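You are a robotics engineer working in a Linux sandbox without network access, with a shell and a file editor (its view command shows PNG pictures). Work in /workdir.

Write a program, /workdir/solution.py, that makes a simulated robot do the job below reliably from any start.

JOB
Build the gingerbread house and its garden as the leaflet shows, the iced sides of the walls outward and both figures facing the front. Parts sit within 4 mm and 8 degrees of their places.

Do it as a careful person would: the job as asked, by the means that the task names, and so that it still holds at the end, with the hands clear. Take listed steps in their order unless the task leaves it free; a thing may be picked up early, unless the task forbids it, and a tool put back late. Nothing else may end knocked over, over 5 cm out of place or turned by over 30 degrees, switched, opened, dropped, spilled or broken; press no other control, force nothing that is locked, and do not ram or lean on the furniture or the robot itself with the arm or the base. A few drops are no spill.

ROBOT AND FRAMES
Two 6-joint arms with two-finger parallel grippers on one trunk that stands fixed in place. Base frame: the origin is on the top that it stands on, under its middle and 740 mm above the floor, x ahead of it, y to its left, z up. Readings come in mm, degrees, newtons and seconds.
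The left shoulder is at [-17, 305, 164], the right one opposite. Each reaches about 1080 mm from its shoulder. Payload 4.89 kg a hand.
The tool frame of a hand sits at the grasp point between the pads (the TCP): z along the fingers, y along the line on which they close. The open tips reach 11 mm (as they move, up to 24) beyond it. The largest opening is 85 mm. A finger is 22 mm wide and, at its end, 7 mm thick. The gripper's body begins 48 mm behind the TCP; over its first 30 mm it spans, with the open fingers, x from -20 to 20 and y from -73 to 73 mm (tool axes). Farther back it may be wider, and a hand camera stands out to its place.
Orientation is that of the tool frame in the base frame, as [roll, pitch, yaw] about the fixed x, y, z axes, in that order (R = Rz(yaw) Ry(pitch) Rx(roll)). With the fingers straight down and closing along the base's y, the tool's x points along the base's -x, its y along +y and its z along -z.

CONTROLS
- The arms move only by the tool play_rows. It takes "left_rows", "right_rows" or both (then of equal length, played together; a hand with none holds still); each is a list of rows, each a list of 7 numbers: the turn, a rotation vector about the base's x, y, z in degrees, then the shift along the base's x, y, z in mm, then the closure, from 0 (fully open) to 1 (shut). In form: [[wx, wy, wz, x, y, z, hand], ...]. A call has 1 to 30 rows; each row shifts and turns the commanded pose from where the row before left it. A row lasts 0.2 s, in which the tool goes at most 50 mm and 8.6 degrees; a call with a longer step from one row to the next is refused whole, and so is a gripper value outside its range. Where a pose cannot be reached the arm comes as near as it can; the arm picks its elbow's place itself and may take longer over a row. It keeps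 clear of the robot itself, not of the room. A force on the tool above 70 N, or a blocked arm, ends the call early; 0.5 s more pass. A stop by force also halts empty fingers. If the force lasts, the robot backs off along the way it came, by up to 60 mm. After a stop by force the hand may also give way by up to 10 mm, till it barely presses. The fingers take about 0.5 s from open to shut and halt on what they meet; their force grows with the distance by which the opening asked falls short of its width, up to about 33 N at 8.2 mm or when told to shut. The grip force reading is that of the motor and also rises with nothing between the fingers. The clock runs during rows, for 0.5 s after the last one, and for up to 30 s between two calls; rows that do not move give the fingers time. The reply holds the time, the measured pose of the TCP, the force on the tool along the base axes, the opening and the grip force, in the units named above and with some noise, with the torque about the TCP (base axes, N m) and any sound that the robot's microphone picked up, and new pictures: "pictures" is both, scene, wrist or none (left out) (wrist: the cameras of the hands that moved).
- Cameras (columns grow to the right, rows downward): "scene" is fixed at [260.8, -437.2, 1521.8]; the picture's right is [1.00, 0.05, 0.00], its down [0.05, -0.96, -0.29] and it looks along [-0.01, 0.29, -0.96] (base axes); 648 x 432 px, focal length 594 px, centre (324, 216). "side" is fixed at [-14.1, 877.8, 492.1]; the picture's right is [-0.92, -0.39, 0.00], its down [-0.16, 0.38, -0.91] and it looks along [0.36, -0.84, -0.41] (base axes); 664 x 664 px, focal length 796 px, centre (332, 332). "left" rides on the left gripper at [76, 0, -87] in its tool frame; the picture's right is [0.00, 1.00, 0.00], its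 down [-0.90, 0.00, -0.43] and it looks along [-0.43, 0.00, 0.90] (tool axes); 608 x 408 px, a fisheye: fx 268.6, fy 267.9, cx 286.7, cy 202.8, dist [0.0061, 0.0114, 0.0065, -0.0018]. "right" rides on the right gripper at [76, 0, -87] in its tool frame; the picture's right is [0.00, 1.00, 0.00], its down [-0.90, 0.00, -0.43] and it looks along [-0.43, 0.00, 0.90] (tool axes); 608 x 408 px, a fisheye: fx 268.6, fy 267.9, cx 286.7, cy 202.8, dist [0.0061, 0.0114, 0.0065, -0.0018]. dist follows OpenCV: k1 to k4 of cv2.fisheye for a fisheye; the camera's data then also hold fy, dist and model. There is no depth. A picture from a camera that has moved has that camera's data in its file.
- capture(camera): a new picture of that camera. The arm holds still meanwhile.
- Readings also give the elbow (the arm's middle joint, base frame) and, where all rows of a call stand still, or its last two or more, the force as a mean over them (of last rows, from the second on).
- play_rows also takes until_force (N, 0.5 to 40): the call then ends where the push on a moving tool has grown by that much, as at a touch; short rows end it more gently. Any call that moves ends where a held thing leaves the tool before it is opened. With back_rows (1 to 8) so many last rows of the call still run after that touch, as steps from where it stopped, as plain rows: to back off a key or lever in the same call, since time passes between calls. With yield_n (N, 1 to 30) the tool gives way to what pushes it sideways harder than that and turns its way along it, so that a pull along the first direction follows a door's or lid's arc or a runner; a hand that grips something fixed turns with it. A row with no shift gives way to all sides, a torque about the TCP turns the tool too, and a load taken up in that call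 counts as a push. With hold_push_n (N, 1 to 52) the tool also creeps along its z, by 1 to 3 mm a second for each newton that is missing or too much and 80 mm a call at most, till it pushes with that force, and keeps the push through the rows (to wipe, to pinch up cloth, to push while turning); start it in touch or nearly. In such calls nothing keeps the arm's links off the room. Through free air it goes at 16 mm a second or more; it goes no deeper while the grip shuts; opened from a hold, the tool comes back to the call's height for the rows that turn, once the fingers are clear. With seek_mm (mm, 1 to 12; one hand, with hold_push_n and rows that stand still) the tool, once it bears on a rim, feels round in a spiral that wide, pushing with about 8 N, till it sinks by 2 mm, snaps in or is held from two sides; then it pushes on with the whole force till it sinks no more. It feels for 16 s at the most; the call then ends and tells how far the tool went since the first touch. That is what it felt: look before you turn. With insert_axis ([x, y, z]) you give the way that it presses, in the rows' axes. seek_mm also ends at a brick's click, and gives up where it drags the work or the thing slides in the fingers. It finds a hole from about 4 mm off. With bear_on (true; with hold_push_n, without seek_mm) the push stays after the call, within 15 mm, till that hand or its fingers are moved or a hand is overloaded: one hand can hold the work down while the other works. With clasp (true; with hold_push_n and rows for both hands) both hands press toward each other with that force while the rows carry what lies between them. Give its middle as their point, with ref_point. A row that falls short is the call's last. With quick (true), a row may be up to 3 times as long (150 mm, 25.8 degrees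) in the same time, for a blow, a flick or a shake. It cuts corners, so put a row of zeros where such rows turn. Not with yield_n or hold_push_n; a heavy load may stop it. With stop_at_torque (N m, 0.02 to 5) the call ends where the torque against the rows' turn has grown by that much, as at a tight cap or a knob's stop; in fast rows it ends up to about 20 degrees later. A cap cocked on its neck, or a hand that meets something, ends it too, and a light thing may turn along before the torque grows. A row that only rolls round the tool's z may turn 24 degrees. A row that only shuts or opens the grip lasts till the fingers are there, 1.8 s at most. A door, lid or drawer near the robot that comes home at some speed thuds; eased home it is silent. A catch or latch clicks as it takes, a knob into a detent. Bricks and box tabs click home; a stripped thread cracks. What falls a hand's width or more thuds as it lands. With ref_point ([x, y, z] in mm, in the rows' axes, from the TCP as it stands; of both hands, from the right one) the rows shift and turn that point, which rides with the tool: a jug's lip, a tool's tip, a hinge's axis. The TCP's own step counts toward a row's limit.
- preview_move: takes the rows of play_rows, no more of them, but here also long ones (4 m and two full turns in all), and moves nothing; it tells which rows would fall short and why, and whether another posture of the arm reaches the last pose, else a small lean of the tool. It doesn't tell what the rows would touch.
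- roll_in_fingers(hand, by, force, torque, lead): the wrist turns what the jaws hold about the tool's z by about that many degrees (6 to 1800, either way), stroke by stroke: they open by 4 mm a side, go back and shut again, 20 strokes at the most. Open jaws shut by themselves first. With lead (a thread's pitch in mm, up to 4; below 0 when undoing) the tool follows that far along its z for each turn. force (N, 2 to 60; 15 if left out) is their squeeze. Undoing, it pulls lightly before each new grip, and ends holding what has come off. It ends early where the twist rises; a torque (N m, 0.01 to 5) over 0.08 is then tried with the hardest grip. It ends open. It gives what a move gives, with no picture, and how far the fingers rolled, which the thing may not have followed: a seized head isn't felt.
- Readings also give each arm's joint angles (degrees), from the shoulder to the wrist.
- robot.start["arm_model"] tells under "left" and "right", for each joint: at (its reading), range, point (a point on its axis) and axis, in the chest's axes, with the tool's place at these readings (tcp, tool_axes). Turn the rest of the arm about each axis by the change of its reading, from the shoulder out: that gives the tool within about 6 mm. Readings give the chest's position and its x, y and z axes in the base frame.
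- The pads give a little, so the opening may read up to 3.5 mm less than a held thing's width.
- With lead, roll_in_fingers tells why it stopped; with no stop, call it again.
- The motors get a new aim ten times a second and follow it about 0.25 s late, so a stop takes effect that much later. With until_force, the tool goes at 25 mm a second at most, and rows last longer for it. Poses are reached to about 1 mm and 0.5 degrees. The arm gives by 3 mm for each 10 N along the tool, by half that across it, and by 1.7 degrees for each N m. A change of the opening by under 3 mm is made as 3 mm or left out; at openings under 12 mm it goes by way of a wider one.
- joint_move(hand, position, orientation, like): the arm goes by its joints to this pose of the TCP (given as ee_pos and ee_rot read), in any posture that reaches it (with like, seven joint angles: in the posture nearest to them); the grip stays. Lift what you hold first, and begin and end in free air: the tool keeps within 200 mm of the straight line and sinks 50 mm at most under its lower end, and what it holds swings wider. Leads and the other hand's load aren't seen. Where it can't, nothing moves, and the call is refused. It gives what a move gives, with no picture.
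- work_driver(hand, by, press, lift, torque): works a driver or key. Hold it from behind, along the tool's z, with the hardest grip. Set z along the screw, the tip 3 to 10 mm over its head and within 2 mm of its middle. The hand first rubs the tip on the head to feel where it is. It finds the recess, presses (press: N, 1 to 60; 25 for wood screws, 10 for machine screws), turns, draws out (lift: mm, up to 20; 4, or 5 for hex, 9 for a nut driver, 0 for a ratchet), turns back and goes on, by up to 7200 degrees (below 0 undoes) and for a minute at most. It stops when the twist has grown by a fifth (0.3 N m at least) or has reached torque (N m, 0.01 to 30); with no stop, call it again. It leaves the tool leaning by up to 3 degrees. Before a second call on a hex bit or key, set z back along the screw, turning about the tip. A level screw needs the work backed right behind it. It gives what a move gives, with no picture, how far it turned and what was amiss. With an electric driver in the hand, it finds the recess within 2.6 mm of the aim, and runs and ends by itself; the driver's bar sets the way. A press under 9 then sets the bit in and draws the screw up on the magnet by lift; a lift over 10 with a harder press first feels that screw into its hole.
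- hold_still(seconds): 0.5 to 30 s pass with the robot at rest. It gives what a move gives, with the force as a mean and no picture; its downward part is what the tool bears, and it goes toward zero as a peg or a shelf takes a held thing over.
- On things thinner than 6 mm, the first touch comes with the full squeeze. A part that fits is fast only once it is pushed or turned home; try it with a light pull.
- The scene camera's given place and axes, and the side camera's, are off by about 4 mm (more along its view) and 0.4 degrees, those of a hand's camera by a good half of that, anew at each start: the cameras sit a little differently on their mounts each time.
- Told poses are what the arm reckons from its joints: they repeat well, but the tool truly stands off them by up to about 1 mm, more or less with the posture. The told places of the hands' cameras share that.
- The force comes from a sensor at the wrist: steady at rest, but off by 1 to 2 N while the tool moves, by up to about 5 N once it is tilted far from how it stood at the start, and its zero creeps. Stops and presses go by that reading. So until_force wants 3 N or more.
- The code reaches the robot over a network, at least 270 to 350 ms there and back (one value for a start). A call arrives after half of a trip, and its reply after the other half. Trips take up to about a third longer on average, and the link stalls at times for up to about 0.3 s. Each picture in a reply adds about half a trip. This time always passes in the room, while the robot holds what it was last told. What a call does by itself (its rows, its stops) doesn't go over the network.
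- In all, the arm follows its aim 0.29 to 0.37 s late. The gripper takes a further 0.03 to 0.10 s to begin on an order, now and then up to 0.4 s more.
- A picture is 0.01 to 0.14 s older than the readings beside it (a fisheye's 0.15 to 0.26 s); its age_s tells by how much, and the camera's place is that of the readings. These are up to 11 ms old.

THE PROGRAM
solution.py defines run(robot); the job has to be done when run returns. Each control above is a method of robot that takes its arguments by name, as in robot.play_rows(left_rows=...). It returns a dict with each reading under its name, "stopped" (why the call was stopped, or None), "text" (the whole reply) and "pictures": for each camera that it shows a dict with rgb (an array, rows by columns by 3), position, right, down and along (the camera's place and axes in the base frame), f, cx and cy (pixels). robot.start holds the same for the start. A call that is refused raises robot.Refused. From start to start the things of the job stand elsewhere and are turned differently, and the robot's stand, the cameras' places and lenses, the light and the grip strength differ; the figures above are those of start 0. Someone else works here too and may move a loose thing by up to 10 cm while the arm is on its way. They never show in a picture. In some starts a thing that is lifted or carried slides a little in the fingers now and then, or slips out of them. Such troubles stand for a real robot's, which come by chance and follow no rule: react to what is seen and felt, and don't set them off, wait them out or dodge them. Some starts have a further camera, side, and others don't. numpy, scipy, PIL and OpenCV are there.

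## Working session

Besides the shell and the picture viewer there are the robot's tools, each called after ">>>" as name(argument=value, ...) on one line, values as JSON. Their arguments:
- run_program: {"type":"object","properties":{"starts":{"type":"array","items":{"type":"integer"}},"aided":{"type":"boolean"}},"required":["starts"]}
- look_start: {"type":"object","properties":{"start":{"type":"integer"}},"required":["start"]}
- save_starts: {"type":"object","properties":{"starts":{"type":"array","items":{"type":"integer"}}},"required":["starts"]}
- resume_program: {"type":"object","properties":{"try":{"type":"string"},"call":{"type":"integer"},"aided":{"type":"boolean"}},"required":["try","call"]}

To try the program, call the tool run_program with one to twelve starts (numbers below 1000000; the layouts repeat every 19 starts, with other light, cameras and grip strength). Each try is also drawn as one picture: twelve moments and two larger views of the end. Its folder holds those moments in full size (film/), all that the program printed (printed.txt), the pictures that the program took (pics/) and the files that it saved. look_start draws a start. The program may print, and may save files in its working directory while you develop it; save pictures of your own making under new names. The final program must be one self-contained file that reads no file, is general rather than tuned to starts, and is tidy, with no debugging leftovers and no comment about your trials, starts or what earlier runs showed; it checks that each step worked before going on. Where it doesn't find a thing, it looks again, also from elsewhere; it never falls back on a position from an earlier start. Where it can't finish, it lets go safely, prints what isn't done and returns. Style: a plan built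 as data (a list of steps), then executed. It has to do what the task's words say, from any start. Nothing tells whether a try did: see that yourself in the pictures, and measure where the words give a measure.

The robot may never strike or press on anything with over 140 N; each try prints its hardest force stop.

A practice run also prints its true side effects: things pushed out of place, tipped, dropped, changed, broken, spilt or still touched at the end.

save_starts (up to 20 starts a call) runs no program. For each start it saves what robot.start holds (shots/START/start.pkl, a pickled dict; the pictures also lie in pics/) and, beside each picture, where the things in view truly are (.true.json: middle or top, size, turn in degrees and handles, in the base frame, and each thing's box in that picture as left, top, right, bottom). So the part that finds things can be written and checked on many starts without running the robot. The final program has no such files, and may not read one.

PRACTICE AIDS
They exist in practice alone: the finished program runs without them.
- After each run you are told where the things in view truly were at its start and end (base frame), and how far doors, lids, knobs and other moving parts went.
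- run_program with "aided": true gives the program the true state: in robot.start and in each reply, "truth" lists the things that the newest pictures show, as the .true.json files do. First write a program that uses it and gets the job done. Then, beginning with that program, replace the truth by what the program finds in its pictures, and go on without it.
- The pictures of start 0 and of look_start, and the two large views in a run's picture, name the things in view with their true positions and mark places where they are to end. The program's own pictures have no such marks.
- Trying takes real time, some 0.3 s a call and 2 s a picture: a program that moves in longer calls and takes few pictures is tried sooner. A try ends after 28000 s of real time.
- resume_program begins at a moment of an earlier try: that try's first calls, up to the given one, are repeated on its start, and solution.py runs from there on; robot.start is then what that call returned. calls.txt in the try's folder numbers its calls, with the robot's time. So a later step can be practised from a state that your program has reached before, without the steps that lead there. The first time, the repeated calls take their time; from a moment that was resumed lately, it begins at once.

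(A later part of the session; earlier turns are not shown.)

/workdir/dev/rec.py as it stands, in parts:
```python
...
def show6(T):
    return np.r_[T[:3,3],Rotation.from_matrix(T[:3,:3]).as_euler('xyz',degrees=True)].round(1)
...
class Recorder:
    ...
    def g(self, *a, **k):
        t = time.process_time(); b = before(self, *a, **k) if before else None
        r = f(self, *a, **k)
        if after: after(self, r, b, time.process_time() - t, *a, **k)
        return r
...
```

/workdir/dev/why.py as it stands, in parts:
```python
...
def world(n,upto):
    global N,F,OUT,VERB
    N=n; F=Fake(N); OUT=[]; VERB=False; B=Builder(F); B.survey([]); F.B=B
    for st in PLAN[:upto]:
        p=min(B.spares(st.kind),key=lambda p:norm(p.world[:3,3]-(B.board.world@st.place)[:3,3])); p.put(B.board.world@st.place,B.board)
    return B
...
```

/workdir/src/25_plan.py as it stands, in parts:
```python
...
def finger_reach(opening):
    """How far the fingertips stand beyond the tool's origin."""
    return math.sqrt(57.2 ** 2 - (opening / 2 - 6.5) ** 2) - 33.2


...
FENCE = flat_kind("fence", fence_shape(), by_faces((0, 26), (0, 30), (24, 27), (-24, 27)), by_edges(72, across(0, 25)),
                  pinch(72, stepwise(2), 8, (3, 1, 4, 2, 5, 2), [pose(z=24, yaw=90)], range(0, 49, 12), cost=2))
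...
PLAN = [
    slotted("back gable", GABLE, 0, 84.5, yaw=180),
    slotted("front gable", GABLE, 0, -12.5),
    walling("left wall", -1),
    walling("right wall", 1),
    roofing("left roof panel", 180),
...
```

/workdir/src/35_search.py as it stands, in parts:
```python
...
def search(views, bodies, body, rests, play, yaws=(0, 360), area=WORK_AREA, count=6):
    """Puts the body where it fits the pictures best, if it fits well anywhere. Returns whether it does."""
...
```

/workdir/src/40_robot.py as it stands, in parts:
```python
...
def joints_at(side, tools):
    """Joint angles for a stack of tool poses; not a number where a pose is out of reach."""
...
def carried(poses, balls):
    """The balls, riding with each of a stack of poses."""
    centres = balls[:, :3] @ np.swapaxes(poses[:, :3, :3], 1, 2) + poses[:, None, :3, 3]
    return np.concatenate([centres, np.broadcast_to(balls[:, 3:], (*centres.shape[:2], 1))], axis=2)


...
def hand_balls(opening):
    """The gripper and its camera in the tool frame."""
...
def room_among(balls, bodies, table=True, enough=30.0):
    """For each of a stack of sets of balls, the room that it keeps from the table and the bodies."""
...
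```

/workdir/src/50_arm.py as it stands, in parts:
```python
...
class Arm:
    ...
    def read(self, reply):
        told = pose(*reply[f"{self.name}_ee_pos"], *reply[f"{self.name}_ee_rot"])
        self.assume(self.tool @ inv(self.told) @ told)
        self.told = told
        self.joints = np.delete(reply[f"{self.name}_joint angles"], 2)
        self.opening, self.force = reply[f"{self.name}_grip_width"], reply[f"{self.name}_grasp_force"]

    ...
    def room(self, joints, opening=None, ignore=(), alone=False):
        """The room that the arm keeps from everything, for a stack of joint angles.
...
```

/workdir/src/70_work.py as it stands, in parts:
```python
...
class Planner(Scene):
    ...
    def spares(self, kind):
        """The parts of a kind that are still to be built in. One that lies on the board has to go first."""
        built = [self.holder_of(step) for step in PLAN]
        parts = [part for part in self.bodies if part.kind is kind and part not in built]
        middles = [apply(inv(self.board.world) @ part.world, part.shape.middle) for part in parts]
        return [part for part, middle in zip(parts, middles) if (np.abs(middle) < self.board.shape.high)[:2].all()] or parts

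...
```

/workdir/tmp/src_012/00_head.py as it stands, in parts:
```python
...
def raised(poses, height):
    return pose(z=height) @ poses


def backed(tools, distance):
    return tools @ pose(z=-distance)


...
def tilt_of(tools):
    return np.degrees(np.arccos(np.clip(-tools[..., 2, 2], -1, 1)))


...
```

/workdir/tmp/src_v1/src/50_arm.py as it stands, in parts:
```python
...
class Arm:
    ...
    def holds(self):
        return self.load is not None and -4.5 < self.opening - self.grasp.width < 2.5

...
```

View /workdir/tmp/a.png

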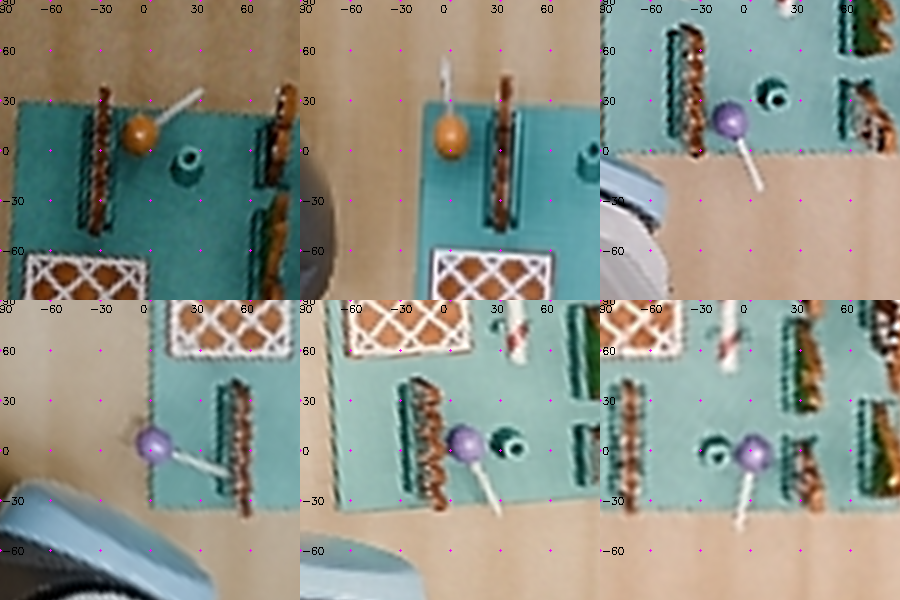

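```bash
cd /workdir; for s in 1 2 5 6 7 8 9 10 13 15; do echo "== $s"; grep -E "pick .*lolli" -A8 runs/013_start$s/log.txt | grep -E "pick|grip" | cut -c1-170 | head -8; done
```

```text
== 1
[625 p228 t1641]   pick left orange lollipop [164.8 525.3  18.2  89.7   0.1  26.8] grip 3 tilt 32 tool in part [  10.5   18.2  -26.3  180.   -80.  -120. ]
[634 p230 t1686]    grip 3.6 -> 3.8 4.0
[650 p238 t1719]   pick left orange lollipop [ 340.6  618.6   11.2   75.1  -29.1 -160.8] grip 1 tilt 40 tool in part [   8.4   13.8   11.4 -176.1   36.9   63.1]
[661 p240 t1754]    grip 18.5 -> 19.8 3.0
[663 p240 t1758]    grip 17.9 -> 19.8 4.8
[705 p257 t1888]   pick left purple lollipop [ 226.9 -238.4   18.4   94.     2.2 -124.6] grip 1 tilt 30 tool in part [ -0.4  19.6   2.9 169.3 -63.6 -78.6]
[714 p259 t1917]    grip 18.5 -> 20.5 3.4
== 2
[410 p160 t1044]   pick left orange lollipop [ 253.8  455.5   55.1    3.9    3.9 -157.2] grip 0 tilt 10 tool in part [ -3.3   2.8  15.8 179.3 -15.5 -37.5]
[419 p162 t1076]    grip 18.5 -> 20.0 2.6
[421 p162 t1079]    grip 17.9 -> 20.0 5.1
[439 p171 t1126]   pick left orange lollipop [225.2 204.9  59.1   1.9   0.6 -60. ] grip 0 tilt 0 tool in part [  -0.2    0.5   16.4 -179.9   -2.   -75. ]
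[447 p173 t1158]    grip 18.5 -> 20.8 4.4
[518 p202 t1355]   pick right purple lollipop [ 132.5 -308.1   11.3   76.9   -1.1 -126.9] grip 1 tilt 40 tool in part [  -4.3   16.6    9.9 -138.2  -26.3 -122.7]
[527 p204 t1380]    grip 18.5 -> 21.1 6.0
== 5
[408 p162 t1009]   pick left orange lollipop [ 330.6  508.2   10.5   89.9    0.5 -171.9] grip 1 tilt 50 tool in part [   1.1   16.7   10.5 -171.    39.6   96.3]
[416 p164 t1028]    grip 18.5 -> 20.4 3.8
[439 p175 t1085]   pick right purple lollipop [ 271.8 -270.9   18.8  -93.    11.5   23.3] grip 3 tilt 17 tool in part [ -0.  -21.  -21.3 180.   80.  -90. ]
[447 p177 t1130]    grip 3.6 -> 4.1 4.1
[462 p185 t1159]   pick right purple lollipop [ 349.8 -425.8   10.9  -78.2    0.3 -121.7] grip 1 tilt 40 tool in part [  -0.3  -16.4   11.1 -177.8   38.1  -88.6]
[470 p187 t1178]    grip 18.5 -> 20.0 1.9
[472 p187 t1181]    grip 17.9 -> 19.6 4.0
== 6
[417 p162 t1024]   pick left orange lollipop [244.8 407.   55.2  -4.5   4.1 114.6] grip 0 tilt 10 tool in part [  -2.9   -3.4   15.7 -179.7   16.  -129.7]
[426 p164 t1060]    grip 18.5 -> 19.6 2.8
[428 p164 t1063]    grip 17.9 -> 19.6 4.5
[451 p175 t1125]   pick right purple lollipop [ 282.3 -391.7   11.    78.3    3.8   -2.1] grip 1 tilt 60 tool in part [  -0.5   11.6   16.  -178.7   18.3   94.5]
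[459 p177 t1146]    grip 18.5 -> 19.9 3.1
== 7
[406 p160 t1029]   pick left orange lollipop [205.2 467.1  18.5  93.3   1.8   3.7] grip 4 tilt 23 tool in part [   5.8   21.6  -27.6    0.    70.  -105. ]
[414 p162 t1064]    grip 3.6 -> 3.1 34.7
[501 p185 t1383]   pick left orange lollipop [451.4 652.3   7.4  90.6  -1.  145.8] grip 2 tilt 40 tool in part [   1.    18.9    9.  -173.4   50.4   94.1]
[509 p187 t1404]    grip 18.5 -> 20.4 5.0
[565 p206 t1583]   pick left orange lollipop [273.2 206.9  57.5   6.8  -2.4 134.9] grip 0 tilt 0 tool in part [  0.7   1.9  16.2 178.7   7.1  59.9]
[573 p208 t1617]    grip 18.5 -> 19.2 1.4
[575 p208 t1621]    grip 17.9 -> 18.8 3.0
[579 p208 t1628]    grip 16.7 -> 17.2 1.6
== 8
[466 p186 t1175]   pick left orange lollipop [ 259.1  542.    18.3   93.3   -6.2 -161.4] grip 1 tilt 50 tool in part [  1.1  17.3   9.6 174.6  43.2  80.3]
[474 p188 t1194]    grip 18.5 -> 20.0 4.9
[496 p199 t1243]   pick right purple lollipop [ 224.4 -209.8   20.   -92.5   -2.9   25.9] grip 3 tilt 30 tool in part [  10.5  -18.2  -31.3 -180.   -80.   120. ]
[505 p201 t1292]    grip 3.6 -> 3.2 31.6
[520 p209 t1320]   pick left purple lollipop [ 320.1 -326.3   11.9  -77.1  -29.4  100.1] grip 1 tilt 30 tool in part [  9.2 -15.6   7.9 177.7  48.7 -62. ]
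[536 p211 t1362]    grip 16.7 -> 17.2 1.4
[538 p211 t1365]    grip 16.1 -> 16.8 2.1
[540 p211 t1369]    grip 15.5 -> 16.8 2.5
== 9
[529 p206 t1356]   pick left orange lollipop [234.9 569.8   9.9  90.   -2.1 178.2] grip 1 tilt 60 tool in part [   0.9   14.6   13.3 -177.9   30.    89. ]
[537 p208 t1376]    grip 18.5 -> 20.1 4.4
[585 p229 t1514]   pick right purple lollipop [ 158.7 -221.6   19.6   93.2    5.9  105.5] grip 1 tilt 30 tool in part [ -2.   19.4   3.2 179.5  63.2  95.5]
[593 p231 t1534]    grip 18.5 -> 19.8 3.9
[614 p237 t1613]   pick right purple lollipop [ 115.8 -193.3   10.3  -89.7    0.6  -18.7] grip 1 tilt 40 tool in part [  -0.7  -18.3    7.6 -174.3   49.6  -86.2]
[622 p239 t1636]    grip 18.5 -> 20.1 4.2
== 10
[411 p160 t1067]   pick left orange lollipop [178.5 467.   10.   90.9  -3.1 -43.8] grip 1 tilt 30 tool in part [  3.2  19.1  -3.9  49.5  47.1 -51.8]
[419 p162 t1102]    grip 18.5 -> 20.8 5.6
[437 p171 t1147]   pick left orange lollipop [313.8 585.5  10.7  78.1   0.   71.3] grip 1 tilt 40 tool in part [  0.5  16.4  11.1 175.4 -37.9 -86.4]
[448 p173 t1183]    grip 18.5 -> 19.9 2.3
[450 p173 t1187]    grip 17.9 -> 19.6 5.8
[471 p184 t1241]   pick right purple lollipop [ 326.2 -258.6   18.6   92.4    3.3  167.8] grip 3 tilt 17 tool in part [ -5.4  20.3 -21.3 180.  -80.  -75. ]
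[480 p186 t1294]    grip 3.6 -> 4.0 7.1
[495 p194 t1321]   pick right purple lollipop [ 426.1 -383.5   10.8   86.9   14.8  176.7] grip 1 tilt 40 tool in part [ -4.2  17.4   8.5 176.4 -46.9 -72.4]
== 13
[1793 p456 t4833]   pick left orange lollipop [269.1 475.9  19.  -72.2   4.6 -57.9] grip 1 tilt 50 tool in part [   4.3  -13.5   13.8  149.5   17.  -114.8]
[1801 p458 t4852]    grip 18.5 -> 21.2 4.1
== 15
[414 p162 t1028]   pick left orange lollipop [214.1 509.4  11.4 -76.7  -4.1 -73. ] grip 2 tilt 50 tool in part [  -4.6  -14.3   14.6 -151.4   22.4  -67.4]
[422 p164 t1046]    grip 18.5 -> 20.8 6.2
[444 p175 t1107]   pick right purple lollipop [ 215.1 -236.5   18.7   92.7   -4.1 -174. ] grip 1 tilt 40 tool in part [   2.5   18.5    6.6 -165.7   51.9   96.8]
[453 p177 t1131]    grip 18.5 -> 20.3 4.6
```

```bash
cd /workdir; export OMP_NUM_THREADS=1; cat > dev/lolli3.py <<'E'
__name__='x'; exec(open('/workdir/dev/why.py').read())
rg=np.random.default_rng(0)
def sample(part,n,depth):
    R=Rotation.random(n*4,random_state=1).as_matrix(); R=R[R[:,2,2]<-0.3][:n]
    T=np.tile(np.eye(4),(len(R),1,1)); T[:,:3,:3]=R
    off=rg.uniform(-8,8,len(R)); c=np.c_[off,0*off,np.full(len(R),finger_reach(21)-depth)]
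    T[:,:3,3]=part.world[:3,3]-np.einsum('nij,nj->ni',R,c)
    return T,off
for n,k in ((1,13),(7,13),(13,13),(5,14),(7,14),(8,14),(10,14),(0,14),(1,14)):
  for clear in (0,1):
    B=world(n,k); part=B.spares(PLAN[k].kind)[0]
    if clear: B.bodies[:]=[b for b in B.bodies if b.kind is not FENCE]
    out=[]
    for depth in (4,2.5):
      T,off=sample(part,6000,depth)
      best=(-9,)
      for arm in B.arms:
        j=joints_at(arm.side,np.array([T,backed(T,12),backed(T,36),backed(T,70),raised(T,20)])).reshape(5,-1,6); ok=np.flatnonzero(~np.isnan(j).any((0,2)))
        if not len(ok): continue
        hb=hand_balls(27); others=[b for b in B.bodies]
        r=np.concatenate([room_among(carried(T[b],hb),others) for b in np.array_split(ok,len(ok)//300+1)])
        top=ok[np.argsort(-r)[:150]]
        r=np.min([arm.room(j[s,top],27,alone=True,ignore=[part] if s==4 else []) for s in range(5)],axis=0); i=top[r.argmax()]
        best=max(best,(round(r.max(),1),arm.name[0],'tilt',round(tilt_of(T[i])),'roll',round(np.degrees(np.arcsin(T[i,2,1]))),'off',round(off[i],1),'n',(r>0.8).sum()))
      out.append(' '.join(map(str,best)))
    print(n,k,'clear' if clear else '     ',*out,sep=' | ',flush=True)
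E
time python3 dev/lolli3.py
```

```text
1 | 13 |       | 2.9 l tilt 60 roll -5 off -5.5 n 4 | 3.0 r tilt 35 roll 8 off -6.4 n 3
1 | 13 | clear | 3.0 r tilt 63 roll 6 off -7.2 n 14 | 3.1 l tilt 47 roll 6 off -6.4 n 35
7 | 13 |       | 2.8 r tilt 23 roll 6 off -7.3 n 7 | 2.8 r tilt 23 roll -1 off 3.6 n 14
7 | 13 | clear | 2.9 r tilt 38 roll -2 off 7.3 n 30 | 3.1 r tilt 36 roll -2 off 5.4 n 29
13 | 13 |       | 2.8 l tilt 48 roll 7 off 7.4 n 21 | 2.9 l tilt 54 roll 11 off -7.1 n 33
13 | 13 | clear | 2.7 l tilt 47 roll 2 off -6.8 n 35 | 3.1 l tilt 37 roll 8 off -7.2 n 55
5 | 14 |       | 2.0 l tilt 28 roll 1 off 5.2 n 12 | 2.5 r tilt 32 roll -10 off -5.3 n 14
5 | 14 | clear | 2.8 r tilt 26 roll -4 off -7.2 n 13 | 3.0 r tilt 37 roll -2 off -6.6 n 25
7 | 14 |       | 2.9 l tilt 21 roll 10 off 7.9 n 9 | 3.0 r tilt 62 roll -4 off -6.2 n 38
7 | 14 | clear | 3.0 r tilt 11 roll -9 off -7.7 n 10 | 3.0 r tilt 38 roll -5 off 7.8 n 59
8 | 14 |       | 2.2 r tilt 64 roll -8 off -7.7 n 10 | 3.0 l tilt 17 roll -9 off 4.2 n 33
8 | 14 | clear | 2.4 l tilt 22 roll -7 off 6.3 n 19 | 3.0 r tilt 24 roll -12 off 6.0 n 59
10 | 14 |       | 3.0 l tilt 37 roll 1 off -6.3 n 41 | 3.0 r tilt 27 roll -6 off -5.8 n 59
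10 | 14 | clear | 2.9 l tilt 36 roll 5 off -5.4 n 30 | 3.1 r tilt 37 roll -5 off -5.7 n 56
0 | 14 |       | 3.0 l tilt 8 roll 3 off -7.7 n 50 | 3.2 l tilt 16 roll -5 off -5.1 n 117
0 | 14 | clear | 3.0 r tilt 46 roll -4 off -7.0 n 14 | 3.2 r tilt 8 roll 3 off 5.3 n 57
1 | 14 |       | 3.2 r tilt 42 roll 12 off -7.6 n 133 | 3.3 l tilt 14 roll -12 off -0.1 n 145
1 | 14 | clear | 3.2 r tilt 42 roll 12 off 0.5 n 132 | 3.2 r tilt 10 roll 9 off -5.6 n 128
real	1m10.191s
user	1m9.434s
sys	0m0.711s
```

```bash
cd /workdir; awk '/STEP gingerbread man 0/,/STEP snowman/' runs/013_start1/log.txt | grep -vE "^\[[^]]*\]        " | cut -c1-210 | head -70
```

```text
[361 p138 t928] STEP gingerbread man 0
[361 p138 t928]   chose gingerbread man [188.  183.1  11.9   0.    0.  -89.3] cost 4.0 cpu 0
[361 p138 t928]   pick left gingerbread man [304.9 509.6   8.    0.   -0.1 -91.9] grip 0 tilt 12 tool in part [ -3.1   0.   73.6 180.   12.  180. ]
[364 p139 t938]    fit 1 tray 0.80/481 [-0.4  0.1 -0.   0.   0.  -0.1]; gingerbread man 0.76/58 [ 0.4 -0.1  0.2 -0.2  0.1  0.1] cpu 0.1
[366 p140 t941]    fit 2 tray 0.75/1023 [ 0.1 -0.1  0.   0.   0.  -0. ]; gingerbread man 0.76/137 [-0.2 -0.   0.4  0.1  0.3 -0. ] cpu 0.3
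[368 p140 t947]    felt [0.6, 0.3, -0.5]
[369 p140 t949]    grip 6.5 -> 6.7 2.8
[371 p140 t953]    grip 6.45 -> 6.7 3.4
[376 p142 t967]    fit 2 board 0.83/1087 [-0.2  0.4  0.  -0.  -0.  -0.1]; gingerbread man 0.57/132 ; wall 0.71/57 ; gable 0.64/140 ; roof panel 0.84/1171 ; roof panel 0.75/1468 ; candy stick 0.76/57  cpu 1.5
[376 p142 t967]    held doubt [-0.6  0.1 -0.9 -0.1  1.9 -0.3] w 6.7 3.0 on board [-35.5 -58.8  50.9   0.1   2.    0.6] cpu 2.6
[377 p142 t972]    felt [1.1, 0.3, -0.9]
[379 p144 t972]    fit 2 board 0.80/1040 [ 0.1  0.1 -0.  -0.  -0.   0. ]; gingerbread man 0.62/141 ; wall 0.62/90 ; gable 0.60/150 ; wall 0.83/51 ; roof panel 0.77/1146  cpu 1.1
[379 p144 t972]    held  [ 1.   0.   0.2 -0.1 -1.1 -0. ] w 6.7 3.9 on board [-34.4 -57.9  27.4   0.1  -0.9   0.1] cpu 1.1
[379 p144 t972] SETBACK the gingerbread man has shifted too far in the fingers
[380 p144 t978]    felt [1.0, 0.9, -1.3]
[392 p147 t1008] survey lost [] cpu 16
[392 p147 t1008] STEP gingerbread man 1
[398 p149 t1047]    fit 2 tray 0.84/1122 [ 0.5 -0.3 -0.   0.   0.   0. ]; gingerbread man 0.71/148  cpu 0.3
[398 p149 t1047]    held doubt [ 0.6  0.1  1.3 -0.  -1.6  0.3] w 6.7 3.4 on board [-299.1   59.6   44.6    0.2   -1.9  176.9] cpu 1.4
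[399 p149 t1052]    felt [-1.0, -0.8, -1.1]
[401 p151 t1052]    fit 2 tray 0.80/1145 [-0.1 -0.2 -0.  -0.   0.   0. ]; gingerbread man 0.71/145  cpu 0.3
[401 p151 t1052]    held  [-0.2  0.   0.1  0.   0.   0.1] w 6.7 3.8 on board [-297.9   58.9   24.     0.2    0.4  177.4] cpu 0.3
[402 p151 t1056]    felt [-2.1, -1.5, 0.2]
[404 p153 t1056]    fit 2 tray 0.79/1178 [ 0.  -0.1  0.  -0.  -0.   0. ]; gingerbread man 0.75/135  cpu 0.3
[404 p153 t1056]    held  [-0.1  0.1 -0.  -0.1  0.1  0.1] w 6.7 3.0 on board [-297.3   59.     8.    -0.     0.2  177.3] cpu 0.3
[408 p155 t1062]    fit 2 tray 0.83/1150 [ 0.3  0.  -0.  -0.   0.  -0. ]; gingerbread man 0.76/180 [ 0.   0.3 -0.2  0.1 -0.4 -0.4] cpu 0.3
[408 p155 t1062]   placed rack off by [ 0.   0.3 -0.2  0.1 -0.4 -0.4]
[408 p155 t1062] STEP gingerbread man 2
[408 p155 t1062]   chose gingerbread man [188.7 183.3  11.9   0.    0.  -89.4] cost 4.1 cpu 1
[408 p155 t1062]   pick left gingerbread man [302.7 447.9   7.8   0.1  -0.3  87.6] grip 0 tilt 12 tool in part [ -3.1   0.   73.6 180.   12.  180. ]
[411 p156 t1068]    fit 1 tray 0.86/610 [ 0.2  0.4 -0.   0.  -0.  -0.1]; gingerbread man 0.66/60 [-0.1 -0.4  0.3 -0.3  0.4  0.4] cpu 0.1
[413 p157 t1071]    fit 2 tray 0.86/1266 [-0.2 -0.1 -0.   0.  -0.   0. ]; gingerbread man 0.74/137 [-0.1  0.1  0.   0.2 -0.8 -0.1] cpu 0.3
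[415 p157 t1077]    felt [-1.8, -0.6, -0.1]
[418 p157 t1083]    grip 6.45 -> 6.7 1.2
[420 p157 t1087]    grip 6.4 -> 6.7 2.0
[422 p157 t1091]    grip 6.35 -> 6.7 2.7
[424 p157 t1094]    grip 6.3 -> 6.7 3.5
[431 p159 t1118]    fit 2 board 0.78/1742 [-0.2  0.3 -0.  -0.  -0.   0. ]; gingerbread man 0.61/155 ; wall 0.76/57 ; gable 0.49/317 ; roof panel 0.84/1232 ; roof panel 0.84/263 ; candy stick 0.72/39  cpu 1.4
[431 p159 t1118]    held doubt [-0.4 -0.  -1.2 -0.3  0.4  0.1] w 6.7 4.0 on board [-34.  -58.1  51.3   0.3   0.5  -0. ] cpu 2.9
[432 p159 t1124]    felt [0.5, 0.5, -0.4]
[434 p161 t1124]    fit 2 board 0.77/1722 [-0. -0.  0. -0. -0.  0.]; gingerbread man 0.58/148 ; wall 0.65/87 ; gable 0.53/322 ; roof panel 0.77/1201  cpu 1.2
[434 p161 t1124]    held  [-0.2 -0.   0.1  0.  -0.1 -0. ] w 6.7 3.3 on board [-34.  -58.2  27.   -0.2  -0.   -0. ] cpu 1.2
[434 p161 t1124] SETBACK the gingerbread man has shifted too far in the fingers
[435 p161 t1130]    felt [0.5, 0.0, -1.0]
[447 p164 t1160] survey lost [] cpu 15
[447 p164 t1160] STEP gingerbread man 3
[453 p166 t1198]    fit 2 tray 0.84/1121 [-0. -0. -0. -0.  0. -0.]; gingerbread man 0.75/143  cpu 0.3
[453 p166 t1198]    held doubt [0.1 0.1 1.  0.2 0.  0.1] w 6.7 3.5 on board [-297.3   59.5   45.5   -0.1   -0.   177.2] cpu 1.3
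[454 p166 t1203]    felt [-1.6, -0.3, -0.7]
[456 p168 t1203]    fit 2 tray 0.83/1134 [ 0.   0.1 -0.  -0.   0.  -0. ]; gingerbread man 0.74/141  cpu 0.3
[456 p168 t1203]    held  [-0.   0.   0.1  0.  -0.1  0. ] w 6.7 3.5 on board [-297.5   58.8   23.6   -0.    -0.1  177.2] cpu 0.3
[457 p168 t1207]    felt [-1.8, -0.3, -0.4]
[459 p170 t1207]    fit 2 tray 0.79/1189 [-0.1 -0.2  0.  -0.   0.   0. ]; gingerbread man 0.73/132  cpu 0.3
[459 p170 t1207]    held  [-0.   0.   0.1 -0.   0.1  0. ] w 6.7 3.4 on board [-297.4   59.4    7.9   -0.    -0.   177.2] cpu 0.3
[463 p172 t1213]    fit 2 tray 0.83/1152 [ 0.1  0.1  0.  -0.   0.  -0. ]; gingerbread man 0.74/182 [ 0.3 -0.2 -0.1 -0.  -0.2 -0.1] cpu 0.3
[463 p172 t1213]   placed rack off by [ 0.3 -0.2 -0.1 -0.  -0.2 -0.1]
[463 p172 t1213] STEP gingerbread man 4
[463 p172 t1213]   chose gingerbread man [188.3 182.9  12.   -0.   -0.  -89.3] cost 4.4 cpu 1
[463 p172 t1213]   pick left gingerbread man [302.7 447.7   7.8  -0.   -0.1  88. ] grip 0 tilt 12 tool in part [ -3.1  -0.   73.6 180.  -12.   -0. ]
[467 p173 t1225]    fit 1 tray 0.87/507 [-0.   0.3  0.   0.  -0.  -0. ]; gingerbread man 0.86/47 [-0.1 -0.3  0.3 -0.   0.1  0.4] cpu 0.1
[469 p174 t1228]    fit 2 tray 0.89/1068 [-0.1  0.2 -0.   0.   0.   0. ]; gingerbread man 0.83/111 [ 0.1 -0.2  0.7  0.1  0.2 -0.1] cpu 0.3
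[471 p174 t1235]    felt [-2.1, -0.7, -0.9]
[472 p174 t1237]    grip 6.5 -> 6.7 3.5
[479 p176 t1260]    fit 2 board 0.79/1876 [-0.3  0.2 -0.   0.  -0.  -0.1]; gingerbread man 0.71/119 ; gable 0.64/370 ; wall 0.58/69 ; roof panel 0.88/756 ; roof panel 0.78/1374 ; candy stick 0.91/86  cpu 1.7
[479 p176 t1260]    held doubt [ 1.   0.1 -0.1  0.  -1.1  0.2] w 6.7 3.7 on board [-33.3 -57.5  51.4   0.2   1.    0. ] cpu 2.8
[480 p176 t1266]    felt [0.2, 0.6, -0.8]
[482 p178 t1266]    fit 2 board 0.79/1791 [ 0.  -0.1  0.   0.  -0.  -0. ]; gingerbread man 0.71/115 ; gable 0.65/409 ; wall 0.58/70 ; roof panel 0.83/808  cpu 1.2
[482 p178 t1266]    held  [-0.   0.   0.1  0.   0.   0. ] w 6.7 2.8 on board [-34.  -58.8  27.6  -0.4   0.   -0. ] cpu 1.2
[482 p178 t1266] SETBACK the gingerbread man has shifted too far in the fingers
[483 p178 t1272]    felt [0.2, 0.2, -0.8]
```

```bash
cd /workdir; export OMP_NUM_THREADS=1; cat > dev/man.py <<'E'
__name__='x'; exec(open('/workdir/dev/why.py').read())
B=world(1,11)
for k in (11,12):
  st=PLAN[k]; part=B.spares(st.kind)[0]; g=part.kind.grips[0]
  for hi in range(0,len(g.holds),1):
    h=g.holds[hi]
    if tilt_of(h)>26: continue
    out=[]
    for op in (16,6.7):
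        T=B.board.world@st.way[-1]@h; hb=hand_balls(op); bs=carried(T[None],hb)[0]
        r=[(room_among(bs[:,None],[b],False),b.name) for b in B.bodies if b is not part]
        rr,nm=min(r,key=lambda x:x[0].min()); out.append(f'{op}: {rr.min():.1f} {nm} ball {hb[rr.argmin()].round()}')
    print(st.name[:5],show6(h),*out,sep=' | ')
E
python3 dev/man.py
```

```text
ginge | [ -6.07   0.    67.63 180.    24.   180.  ] | 16: 7.3 roof panel ball [ -6.  28. -26.   7.] | 6.7: 8.8 roof panel ball [ -6.  27. -27.   7.]
ginge | [ -6.07  -0.    67.63 180.   -24.    -0.  ] | 16: 7.3 roof panel ball [  6. -28. -26.   7.] | 6.7: 8.8 roof panel ball [  6. -27. -27.   7.]
ginge | [ -3.1   0.   68.6 180.   12.  180. ] | 16: 3.3 roof panel ball [ -6.  28. -26.   7.] | 6.7: 4.6 roof panel ball [ -6.  27. -27.   7.]
ginge | [ -3.1  -0.   68.6 180.  -12.   -0. ] | 16: 3.3 roof panel ball [  6. -28. -26.   7.] | 6.7: 4.6 roof panel ball [  6. -27. -27.   7.]
ginge | [ -0.     0.    68.92 180.     0.   180.  ] | 16: -2.4 roof panel ball [ -6.  32. -27.   7.] | 6.7: -0.3 roof panel ball [ -6.  27. -27.   7.]
ginge | [  0.    -0.    68.92 180.     0.    -0.  ] | 16: -2.4 roof panel ball [  6. -32. -27.   7.] | 6.7: -0.3 roof panel ball [  6. -27. -27.   7.]
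ginge | [  3.1   0.   68.6 180.  -12.  180. ] | 16: -7.5 roof panel ball [ -6.  34. -31.   8.] | 6.7: -5.1 roof panel ball [ -6.  33. -36.   8.]
ginge | [  3.1  -0.   68.6 180.   12.    0. ] | 16: -7.5 roof panel ball [  6. -34. -31.   8.] | 6.7: -5.1 roof panel ball [  6. -33. -36.   8.]
ginge | [  6.07   0.    67.63 180.   -24.   180.  ] | 16: -7.5 roof panel ball [ -7.  41. -41.   8.] | 6.7: -7.5 roof panel ball [ -7.  37. -41.   8.]
ginge | [  6.07  -0.    67.63 180.    24.     0.  ] | 16: -7.5 roof panel ball [  7. -41. -41.   8.] | 6.7: -7.5 roof panel ball [  7. -37. -41.   8.]
ginge | [ -6.07   0.    72.63 180.    24.   180.  ] | 16: 10.5 roof panel ball [-4. 15. -4.  6.] | 6.7: 12.5 roof panel ball [ -6.  27. -27.   7.]
ginge | [ -6.07  -0.    72.63 180.   -24.    -0.  ] | 16: 10.5 roof panel ball [ -4. -15.  -4.   6.] | 6.7: 12.5 roof panel ball [  6. -27. -27.   7.]
ginge | [ -3.1   0.   73.6 180.   12.  180. ] | 16: 6.9 roof panel ball [ -6.  28. -26.   7.] | 6.7: 8.2 roof panel ball [ -6.  27. -27.   7.]
ginge | [ -3.1  -0.   73.6 180.  -12.   -0. ] | 16: 6.9 roof panel ball [  6. -28. -26.   7.] | 6.7: 8.2 roof panel ball [  6. -27. -27.   7.]
ginge | [ -0.     0.    73.92 180.     0.   180.  ] | 16: 1.5 roof panel ball [ -6.  32. -27.   7.] | 6.7: 2.7 roof panel ball [ -6.  27. -27.   7.]
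ginge | [  0.    -0.    73.92 180.     0.    -0.  ] | 16: 1.5 roof panel ball [  6. -32. -27.   7.] | 6.7: 2.7 roof panel ball [  6. -27. -27.   7.]
ginge | [  3.1   0.   73.6 180.  -12.  180. ] | 16: -5.7 roof panel ball [ -6.  32. -27.   7.] | 6.7: -3.0 roof panel ball [ -6.  29. -31.   8.]
ginge | [  3.1  -0.   73.6 180.   12.    0. ] | 16: -5.7 roof panel ball [  6. -32. -27.   7.] | 6.7: -3.0 roof panel ball [  6. -29. -31.   8.]
ginge | [  6.07   0.    72.63 180.   -24.   180.  ] | 16: -7.5 roof panel ball [ -6.  34. -31.   8.] | 6.7: -7.5 roof panel ball [ -6.  33. -36.   8.]
ginge | [  6.07  -0.    72.63 180.    24.     0.  ] | 16: -7.5 roof panel ball [  6. -34. -31.   8.] | 6.7: -7.5 roof panel ball [  6. -33. -36.   8.]
ginge | [-11.07   0.    72.63 180.    24.   180.  ] | 16: 10.5 roof panel ball [-4. 15.  2.  6.] | 6.7: 15.2 roof panel ball [-4. 10.  2.  6.]
ginge | [-11.07  -0.    72.63 180.   -24.    -0.  ] | 16: 10.5 roof panel ball [ -4. -15.   2.   6.] | 6.7: 15.2 roof panel ball [ -4. -10.   2.   6.]
ginge | [ -8.1   0.   73.6 180.   12.  180. ] | 16: 9.9 roof panel ball [ -6.  28. -26.   7.] | 6.7: 11.3 roof panel ball [ -6.  27. -27.   7.]
ginge | [ -8.1  -0.   73.6 180.  -12.   -0. ] | 16: 9.9 roof panel ball [  6. -28. -26.   7.] | 6.7: 11.3 roof panel ball [  6. -27. -27.   7.]
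ginge | [ -5.     0.    73.92 180.     0.   180.  ] | 16: 4.5 roof panel ball [ -6.  28. -26.   7.] | 6.7: 5.6 roof panel ball [ -6.  27. -27.   7.]
ginge | [ -5.    -0.    73.92 180.     0.    -0.  ] | 16: 4.5 roof panel ball [  6. -28. -26.   7.] | 6.7: 5.6 roof panel ball [  6. -27. -27.   7.]
ginge | [ -1.9   0.   73.6 180.  -12.  180. ] | 16: -2.5 roof panel ball [ -6.  32. -27.   7.] | 6.7: -0.4 roof panel ball [ -6.  27. -27.   7.]
ginge | [ -1.9  -0.   73.6 180.   12.    0. ] | 16: -2.5 roof panel ball [  6. -32. -27.   7.] | 6.7: -0.4 roof panel ball [  6. -27. -27.   7.]
ginge | [  1.07   0.    72.63 180.   -24.   180.  ] | 16: -7.5 roof panel ball [ -6.  34. -31.   8.] | 6.7: -7.5 roof panel ball [ -6.  33. -36.   8.]
ginge | [  1.07  -0.    72.63 180.    24.     0.  ] | 16: -7.5 roof panel ball [  6. -34. -31.   8.] | 6.7: -7.5 roof panel ball [  6. -33. -36.   8.]
ginge | [ -1.07   0.    72.63 180.    24.   180.  ] | 16: 7.9 roof panel ball [ -6.  28. -26.   7.] | 6.7: 9.4 roof panel ball [ -6.  27. -27.   7.]
ginge | [ -1.07  -0.    72.63 180.   -24.    -0.  ] | 16: 7.9 roof panel ball [  6. -28. -26.   7.] | 6.7: 9.4 roof panel ball [  6. -27. -27.   7.]
ginge | [  1.9   0.   73.6 180.   12.  180. ] | 16: 3.9 roof panel ball [ -6.  28. -26.   7.] | 6.7: 5.2 roof panel ball [ -6.  27. -27.   7.]
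ginge | [  1.9  -0.   73.6 180.  -12.   -0. ] | 16: 3.9 roof panel ball [  6. -28. -26.   7.] | 6.7: 5.2 roof panel ball [  6. -27. -27.   7.]
ginge | [  5.     0.    73.92 180.     0.   180.  ] | 16: -1.7 roof panel ball [ -6.  32. -27.   7.] | 6.7: 0.1 roof panel ball [ -6.  27. -27.   7.]
ginge | [  5.    -0.    73.92 180.     0.    -0.  ] | 16: -1.7 roof panel ball [  6. -32. -27.   7.] | 6.7: 0.1 roof panel ball [  6. -27. -27.   7.]
ginge | [  8.1   0.   73.6 180.  -12.  180. ] | 16: -7.2 roof panel ball [ -6.  34. -31.   8.] | 6.7: -4.8 roof panel ball [ -6.  29. -31.   8.]
ginge | [  8.1  -0.   73.6 180.   12.    0. ] | 16: -7.2 roof panel ball [  6. -34. -31.   8.] | 6.7: -4.8 roof panel ball [  6. -29. -31.   8.]
ginge | [ 11.07   0.    72.63 180.   -24.   180.  ] | 16: -7.5 roof panel ball [ -6.  37. -36.   8.] | 6.7: -7.5 roof panel ball [ -6.  33. -36.   8.]
ginge | [ 11.07  -0.    72.63 180.    24.     0.  ] | 16: -7.5 roof panel ball [  6. -37. -36.   8.] | 6.7: -7.5 roof panel ball [  6. -33. -36.   8.]
snowm | [ -6.07   0.    67.63 180.    24.   180.  ] | 16: -7.5 roof panel ball [  6.  34. -31.   8.] | 6.7: -7.5 roof panel ball [  6.  33. -36.   8.]
snowm | [ -6.07  -0.    67.63 180.   -24.    -0.  ] | 16: -7.5 roof panel ball [ -6. -34. -31.   8.] | 6.7: -7.5 roof panel ball [ -6. -33. -36.   8.]
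snowm | [ -3.1   0.   68.6 180.   12.  180. ] | 16: -5.7 roof panel ball [  6.  32. -27.   7.] | 6.7: -3.0 roof panel ball [  6.  29. -31.   8.]
snowm | [ -3.1  -0.   68.6 180.  -12.   -0. ] | 16: -5.7 roof panel ball [ -6. -32. -27.   7.] | 6.7: -3.0 roof panel ball [ -6. -29. -31.   8.]
snowm | [ -0.     0.    68.92 180.     0.   180.  ] | 16: 1.5 roof panel ball [  6.  32. -27.   7.] | 6.7: 2.8 roof panel ball [  6.  27. -27.   7.]
snowm | [  0.    -0.    68.92 180.     0.    -0.  ] | 16: 1.5 roof panel ball [ -6. -32. -27.   7.] | 6.7: 2.8 roof panel ball [ -6. -27. -27.   7.]
snowm | [  3.1   0.   68.6 180.  -12.  180. ] | 16: 6.9 roof panel ball [  6.  28. -26.   7.] | 6.7: 8.2 roof panel ball [  6.  27. -27.   7.]
snowm | [  3.1  -0.   68.6 180.   12.    0. ] | 16: 6.9 roof panel ball [ -6. -28. -26.   7.] | 6.7: 8.2 roof panel ball [ -6. -27. -27.   7.]
snowm | [  6.07   0.    67.63 180.   -24.   180.  ] | 16: 10.5 roof panel ball [-4. 15.  2.  6.] | 6.7: 12.5 roof panel ball [  6.  27. -27.   7.]
snowm | [  6.07  -0.    67.63 180.    24.     0.  ] | 16: 10.5 roof panel ball [ -4. -15.  -4.   6.] | 6.7: 12.5 roof panel ball [ -6. -27. -27.   7.]
snowm | [ -6.07   0.    73.63 180.    24.   180.  ] | 16: -7.5 roof panel ball [  6.  34. -31.   8.] | 6.7: -6.4 roof panel ball [  6.  33. -36.   8.]
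snowm | [ -6.07  -0.    73.63 180.   -24.    -0.  ] | 16: -7.5 roof panel ball [ -6. -34. -31.   8.] | 6.7: -6.4 roof panel ball [ -6. -33. -36.   8.]
snowm | [ -3.1   0.   74.6 180.   12.  180. ] | 16: -1.1 roof panel ball [  6.  32. -27.   7.] | 6.7: 0.6 roof panel ball [  6.  27. -27.   7.]
snowm | [ -3.1  -0.   74.6 180.  -12.   -0. ] | 16: -1.1 roof panel ball [ -6. -32. -27.   7.] | 6.7: 0.6 roof panel ball [ -6. -27. -27.   7.]
snowm | [ -0.     0.    74.92 180.     0.   180.  ] | 16: 5.8 roof panel ball [  6.  28. -26.   7.] | 6.7: 7.0 roof panel ball [  6.  27. -27.   7.]
snowm | [  0.    -0.    74.92 180.     0.    -0.  ] | 16: 5.8 roof panel ball [ -6. -28. -26.   7.] | 6.7: 7.0 roof panel ball [ -6. -27. -27.   7.]
snowm | [  3.1   0.   74.6 180.  -12.  180. ] | 16: 10.5 roof panel ball [-4. 15.  2.  6.] | 6.7: 12.7 roof panel ball [  6.  27. -27.   7.]
snowm | [  3.1  -0.   74.6 180.   12.    0. ] | 16: 10.5 roof panel ball [ -4. -15.  -4.   6.] | 6.7: 12.7 roof panel ball [ -6. -27. -27.   7.]
snowm | [  6.07   0.    73.63 180.   -24.   180.  ] | 16: 10.5 roof panel ball [-4. 15.  7.  6.] | 6.7: 15.2 roof panel ball [-4. 10.  2.  6.]
snowm | [  6.07  -0.    73.63 180.    24.     0.  ] | 16: 10.5 roof panel ball [  4. -15.   7.   6.] | 6.7: 15.2 roof panel ball [ -4. -10.   2.   6.]
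snowm | [-11.07   0.    73.63 180.    24.   180.  ] | 16: -7.5 roof panel ball [  6.  34. -31.   8.] | 6.7: -7.5 roof panel ball [  6.  33. -36.   8.]
snowm | [-11.07  -0.    73.63 180.   -24.    -0.  ] | 16: -7.5 roof panel ball [ -6. -34. -31.   8.] | 6.7: -7.5 roof panel ball [ -6. -33. -36.   8.]
snowm | [ -8.1   0.   74.6 180.   12.  180. ] | 16: -4.3 roof panel ball [  6.  32. -27.   7.] | 6.7: -1.8 roof panel ball [  6.  29. -31.   8.]
snowm | [ -8.1  -0.   74.6 180.  -12.   -0. ] | 16: -4.3 roof panel ball [ -6. -32. -27.   7.] | 6.7: -1.8 roof panel ball [ -6. -29. -31.   8.]
snowm | [ -5.     0.    74.92 180.     0.   180.  ] | 16: 2.8 roof panel ball [  6.  28. -26.   7.] | 6.7: 4.0 roof panel ball [  6.  27. -27.   7.]
snowm | [ -5.    -0.    74.92 180.     0.    -0.  ] | 16: 2.8 roof panel ball [ -6. -28. -26.   7.] | 6.7: 4.0 roof panel ball [ -6. -27. -27.   7.]
snowm | [ -1.9   0.   74.6 180.  -12.  180. ] | 16: 8.2 roof panel ball [  6.  28. -26.   7.] | 6.7: 9.6 roof panel ball [  6.  27. -27.   7.]
snowm | [ -1.9  -0.   74.6 180.   12.    0. ] | 16: 8.2 roof panel ball [ -6. -28. -26.   7.] | 6.7: 9.6 roof panel ball [ -6. -27. -27.   7.]
snowm | [  1.07   0.    73.63 180.   -24.   180.  ] | 16: 10.5 roof panel ball [-4. 15.  2.  6.] | 6.7: 13.9 roof panel ball [  6.  27. -27.   7.]
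snowm | [  1.07  -0.    73.63 180.    24.     0.  ] | 16: 10.5 roof panel ball [ -4. -15.  -4.   6.] | 6.7: 13.9 roof panel ball [ -6. -27. -27.   7.]
snowm | [ -1.07   0.    73.63 180.    24.   180.  ] | 16: -6.0 roof panel ball [  6.  32. -27.   7.] | 6.7: -3.8 roof panel ball [  6.  29. -31.   8.]
snowm | [ -1.07  -0.    73.63 180.   -24.    -0.  ] | 16: -6.0 roof panel ball [ -6. -32. -27.   7.] | 6.7: -3.8 roof panel ball [ -6. -29. -31.   8.]
snowm | [  1.9   0.   74.6 180.   12.  180. ] | 16: 2.1 roof panel ball [  6.  32. -27.   7.] | 6.7: 3.3 roof panel ball [  6.  27. -27.   7.]
snowm | [  1.9  -0.   74.6 180.  -12.   -0. ] | 16: 2.1 roof panel ball [ -6. -32. -27.   7.] | 6.7: 3.3 roof panel ball [ -6. -27. -27.   7.]
snowm | [  5.     0.    74.92 180.     0.   180.  ] | 16: 8.8 roof panel ball [  6.  28. -26.   7.] | 6.7: 10.0 roof panel ball [  6.  27. -27.   7.]
snowm | [  5.    -0.    74.92 180.     0.    -0.  ] | 16: 8.8 roof panel ball [ -6. -28. -26.   7.] | 6.7: 10.0 roof panel ball [ -6. -27. -27.   7.]
snowm | [  8.1   0.   74.6 180.  -12.  180. ] | 16: 10.5 roof panel ball [ 4. 15.  7.  6.] | 6.7: 15.2 roof panel ball [-4. 10.  7.  6.]
snowm | [  8.1  -0.   74.6 180.   12.    0. ] | 16: 10.5 roof panel ball [ -4. -15.   7.   6.] | 6.7: 15.2 roof panel ball [ -4. -10.   7.   6.]
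snowm | [ 11.07   0.    73.63 180.   -24.   180.  ] | 16: 10.5 roof panel ball [-4. 15.  7.  6.] | 6.7: 15.2 roof panel ball [-4. 10.  7.  6.]
snowm | [ 11.07  -0.    73.63 180.    24.     0.  ] | 16: 10.5 roof panel ball [ -4. -15.   7.   6.] | 6.7: 15.2 roof panel ball [ -4. -10.   7.   6.]
```

```bash
cd /workdir; export OMP_NUM_THREADS=1; cat > dev/e1.py <<'E'
import pickle,re,glob,numpy as np
for run in sorted(glob.glob('/workdir/runs/013_*')):
    L=pickle.load(open(run+'/rec.pkl','rb'))
    for line in open(run+'/log.txt'):
        if re.search('shifted too far|no room to grasp|fell short',line):
            c=int(line[1:].split()[0])
            for k in range(c,0,-1):
                if L[k][0]=='play_rows': break
            h='left' if 'left_rows' in L[k][1] else 'right'; r=L[k][2]
            print(run[-7:],c,line.split('SETBACK')[1][4:22],h,r[h+'_ee_pos'],r[h+'_joint angles'])
    mx=np.array([r[h+'_joint angles'] for n,kw,r in L if n=='play_rows' for h in('left','right')])
    print('   max',mx.max(0),'min',mx.min(0))
print(L[0][2]['arm_model']['left'])
E
python3 dev/e1.py | cut -c1-1500
```

```text
_start1 379  gingerbread man h left [188.8, 187.5, 100.8] [15.5, -44.0, 0.0, 155.0, 114.8, 76.7, -73.7]
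_start1 434  gingerbread man h left [189.0, 186.9, 99.7] [17.2, -41.8, 0.0, 154.4, 115.9, 77.9, -71.7]
_start1 482  gingerbread man h left [187.9, 187.5, 100.9] [16.5, -43.0, 0.0, 154.6, 115.1, 77.5, 107.7]
_start1 534  gingerbread man h right [141.5, 73.5, 94.5] [38.1, 37.3, 0.0, 150.3, 233.5, 32.6, -130.4]
_start1 672  orange lollipop h right [332.9, 187.2, 203.6] [35.5, 33.2, 0.0, 79.3, 69.0, 33.6, -139.2]
_start1 734  purple lollipop h left [206.6, 23.5, 82.3] [71.0, 31.7, 0.0, 97.8, 74.4, 126.3, -15.2]
   max [120.1  55.9   0.  155.9 233.5 132.5 159.7] min [ -78.1  -50.4    0.    39.6   46.1   22.1 -161.6]
   max [ 70.3  70.2   0.  156.3 236.7 129.1 154.3] min [ -89.5  -40.3    0.    22.3   31.6   31.8 -161.6]
   max [ 70.4  70.9   0.  156.5 231.9 131.9 155.7] min [ -80.7  -40.1    0.    21.6   31.3   31.3 -160.5]
   max [ 74.9  63.3   0.  155.3 228.8 119.3 152. ] min [ -94.8  -57.7    0.    25.3   37.5   32.6 -161.3]
start15 475 re is no room to g right [248.0, -250.5, 84.9] [10.1, -31.8, 0.0, 152.2, 120.6, 90.0, -80.0]
   max [ 70.3  63.    0.  156.2 260.4 121.8 150.8] min [ -96.   -41.1    0.    24.    44.8   32.4 -162.2]
_start2 454  orange lollipop h right [339.7, 139.7, 182.9] [33.4, 27.3, 0.0, 88.1, 81.6, 42.1, -132.5]
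_start2 534  purple lollipop h left [301.5, 39.5, 165.9] [18.3, 11.1, 0.0, 111.5, 77.4, 51.2, -148.5]
_start2 587  fence has shifted left [165.8, 195.0, 67.7] [32.4, -30.1, 0.0, 154.6, 124.4, 90.1, -57.7]
   max [ 70.6  54.3   0.  156.6 247.1 139.3 161.5] min [ -85.6  -45.8    0.    39.1   48.7   22.9 -158.8]
   max [ 70.5  58.5   0.  156.5 215.7 130.8 161.4] min [ -42.3  -59.2    0.    38.5   39.3   30.8 -161.4]
_start5 494 re is no room to g right [246.8, -251.0, 138.9] [9.8, -37.8, 0.0, 145.4, 107.6, 89.9, 99.6]
   max [ 70.3  57.5   0.  156.2 260.9 117.4 159. ] min [ -91.9  -40.2    0.    48.7   49.6   32.4 -158.6]
   max [ 70.5  58.3   0.  156.2 231.5 119.9 158.1] min [ -73.5  -41.7    0.    35.4   45.3   23.2 -159.4]
_start7 599  orange lollipop h left [265.0, 207.5, 95.8] [12.2, -32.1, 0.0, 154.2, 131.8, 82.7, -44.9]
_start7 648  orange lollipop h left [239.9, 608.5, 43.2] [-52.5, -0.8, 0.0, 142.4, 122.1, 116.0, 85.0]
   max [ 70.4  73.3   0.  156.2 244.9 121.9 158. ] min [ -90.8  -39.9    0.    21.    31.4   24.4 -161.1]
   max [ 86.9  58.8   0.  156.1 225.8 129.5 159.6] min [ -90.6  -48.7    0.    27.2   42.    22.3 -160.2]
_start9 390  gingerbread man h left [184.8, 188.8, 100.7] [16.2, -44.3, 0.0, 154.9, 114.2, 77.3, -75.8]
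_start9 441  gingerbread man h left [185.4, 190.2, 101.8] [15.6, -44.5, 0.0, 154.6, 113.2, 77.2, -76.3]
_start9 552  orange lollipop h left [201.5, 248.2, 94.1] [44.7, -27.0, 0.0, 153.5, 126.4, 117.4, 94.5]
_start9 682  right arm did not right [199.4, 200.0, 459.8] [57.1, 8.6, 0.0, 70.4, 91.9, 69.3, -53.8]
   max [120.7  65.8   0.  159.3 234.4 131.6 161.1] min [-107.2  -74.8    0.    19.7   45.7   22.2 -161. ]
{'at': [-45.08, -13.45, 0.0, 110.61, 96.98, 89.94, -44.97], 'range': [[-170.0, 170.0], [-95.0, 112.0], [0.0, 0.0], [2.0, 164.0], [-66.0, 273.0], [-170.0, 170.0], [-175.0, 175.0]], 'point': [[60.0, 420.0, 0.0], [157.7, 322.6, 0.0], [157.7, 322.6, 0.0], [-4.8, 345.1, 413.4], [269.8, 620.5, 364.5], [359.7, 530.8, 364.5], [430.2, 601.3, 264.1]], 'axis': [[0.0, 0.0, -1.0], [-0.7081, 0.7061, 0.0], [0.0, 0.0, 0.0], [-0.7081, 0.7061, 0.0], [0.7081, -0.7061, 0.0], [0.7061, 0.7081, -0.0033], [0.0015, 0.0031, 1.0]], 'slides': [False, False, False, False, False, False, False], 'tcp': [430.0, 600.8, 122.1], 'tool_axes': [[-1.0, -0.0019, 0.0015], [-0.0019, 1.0, -0.0031], [-0.0015, -0.0031, -1.0]]}
```

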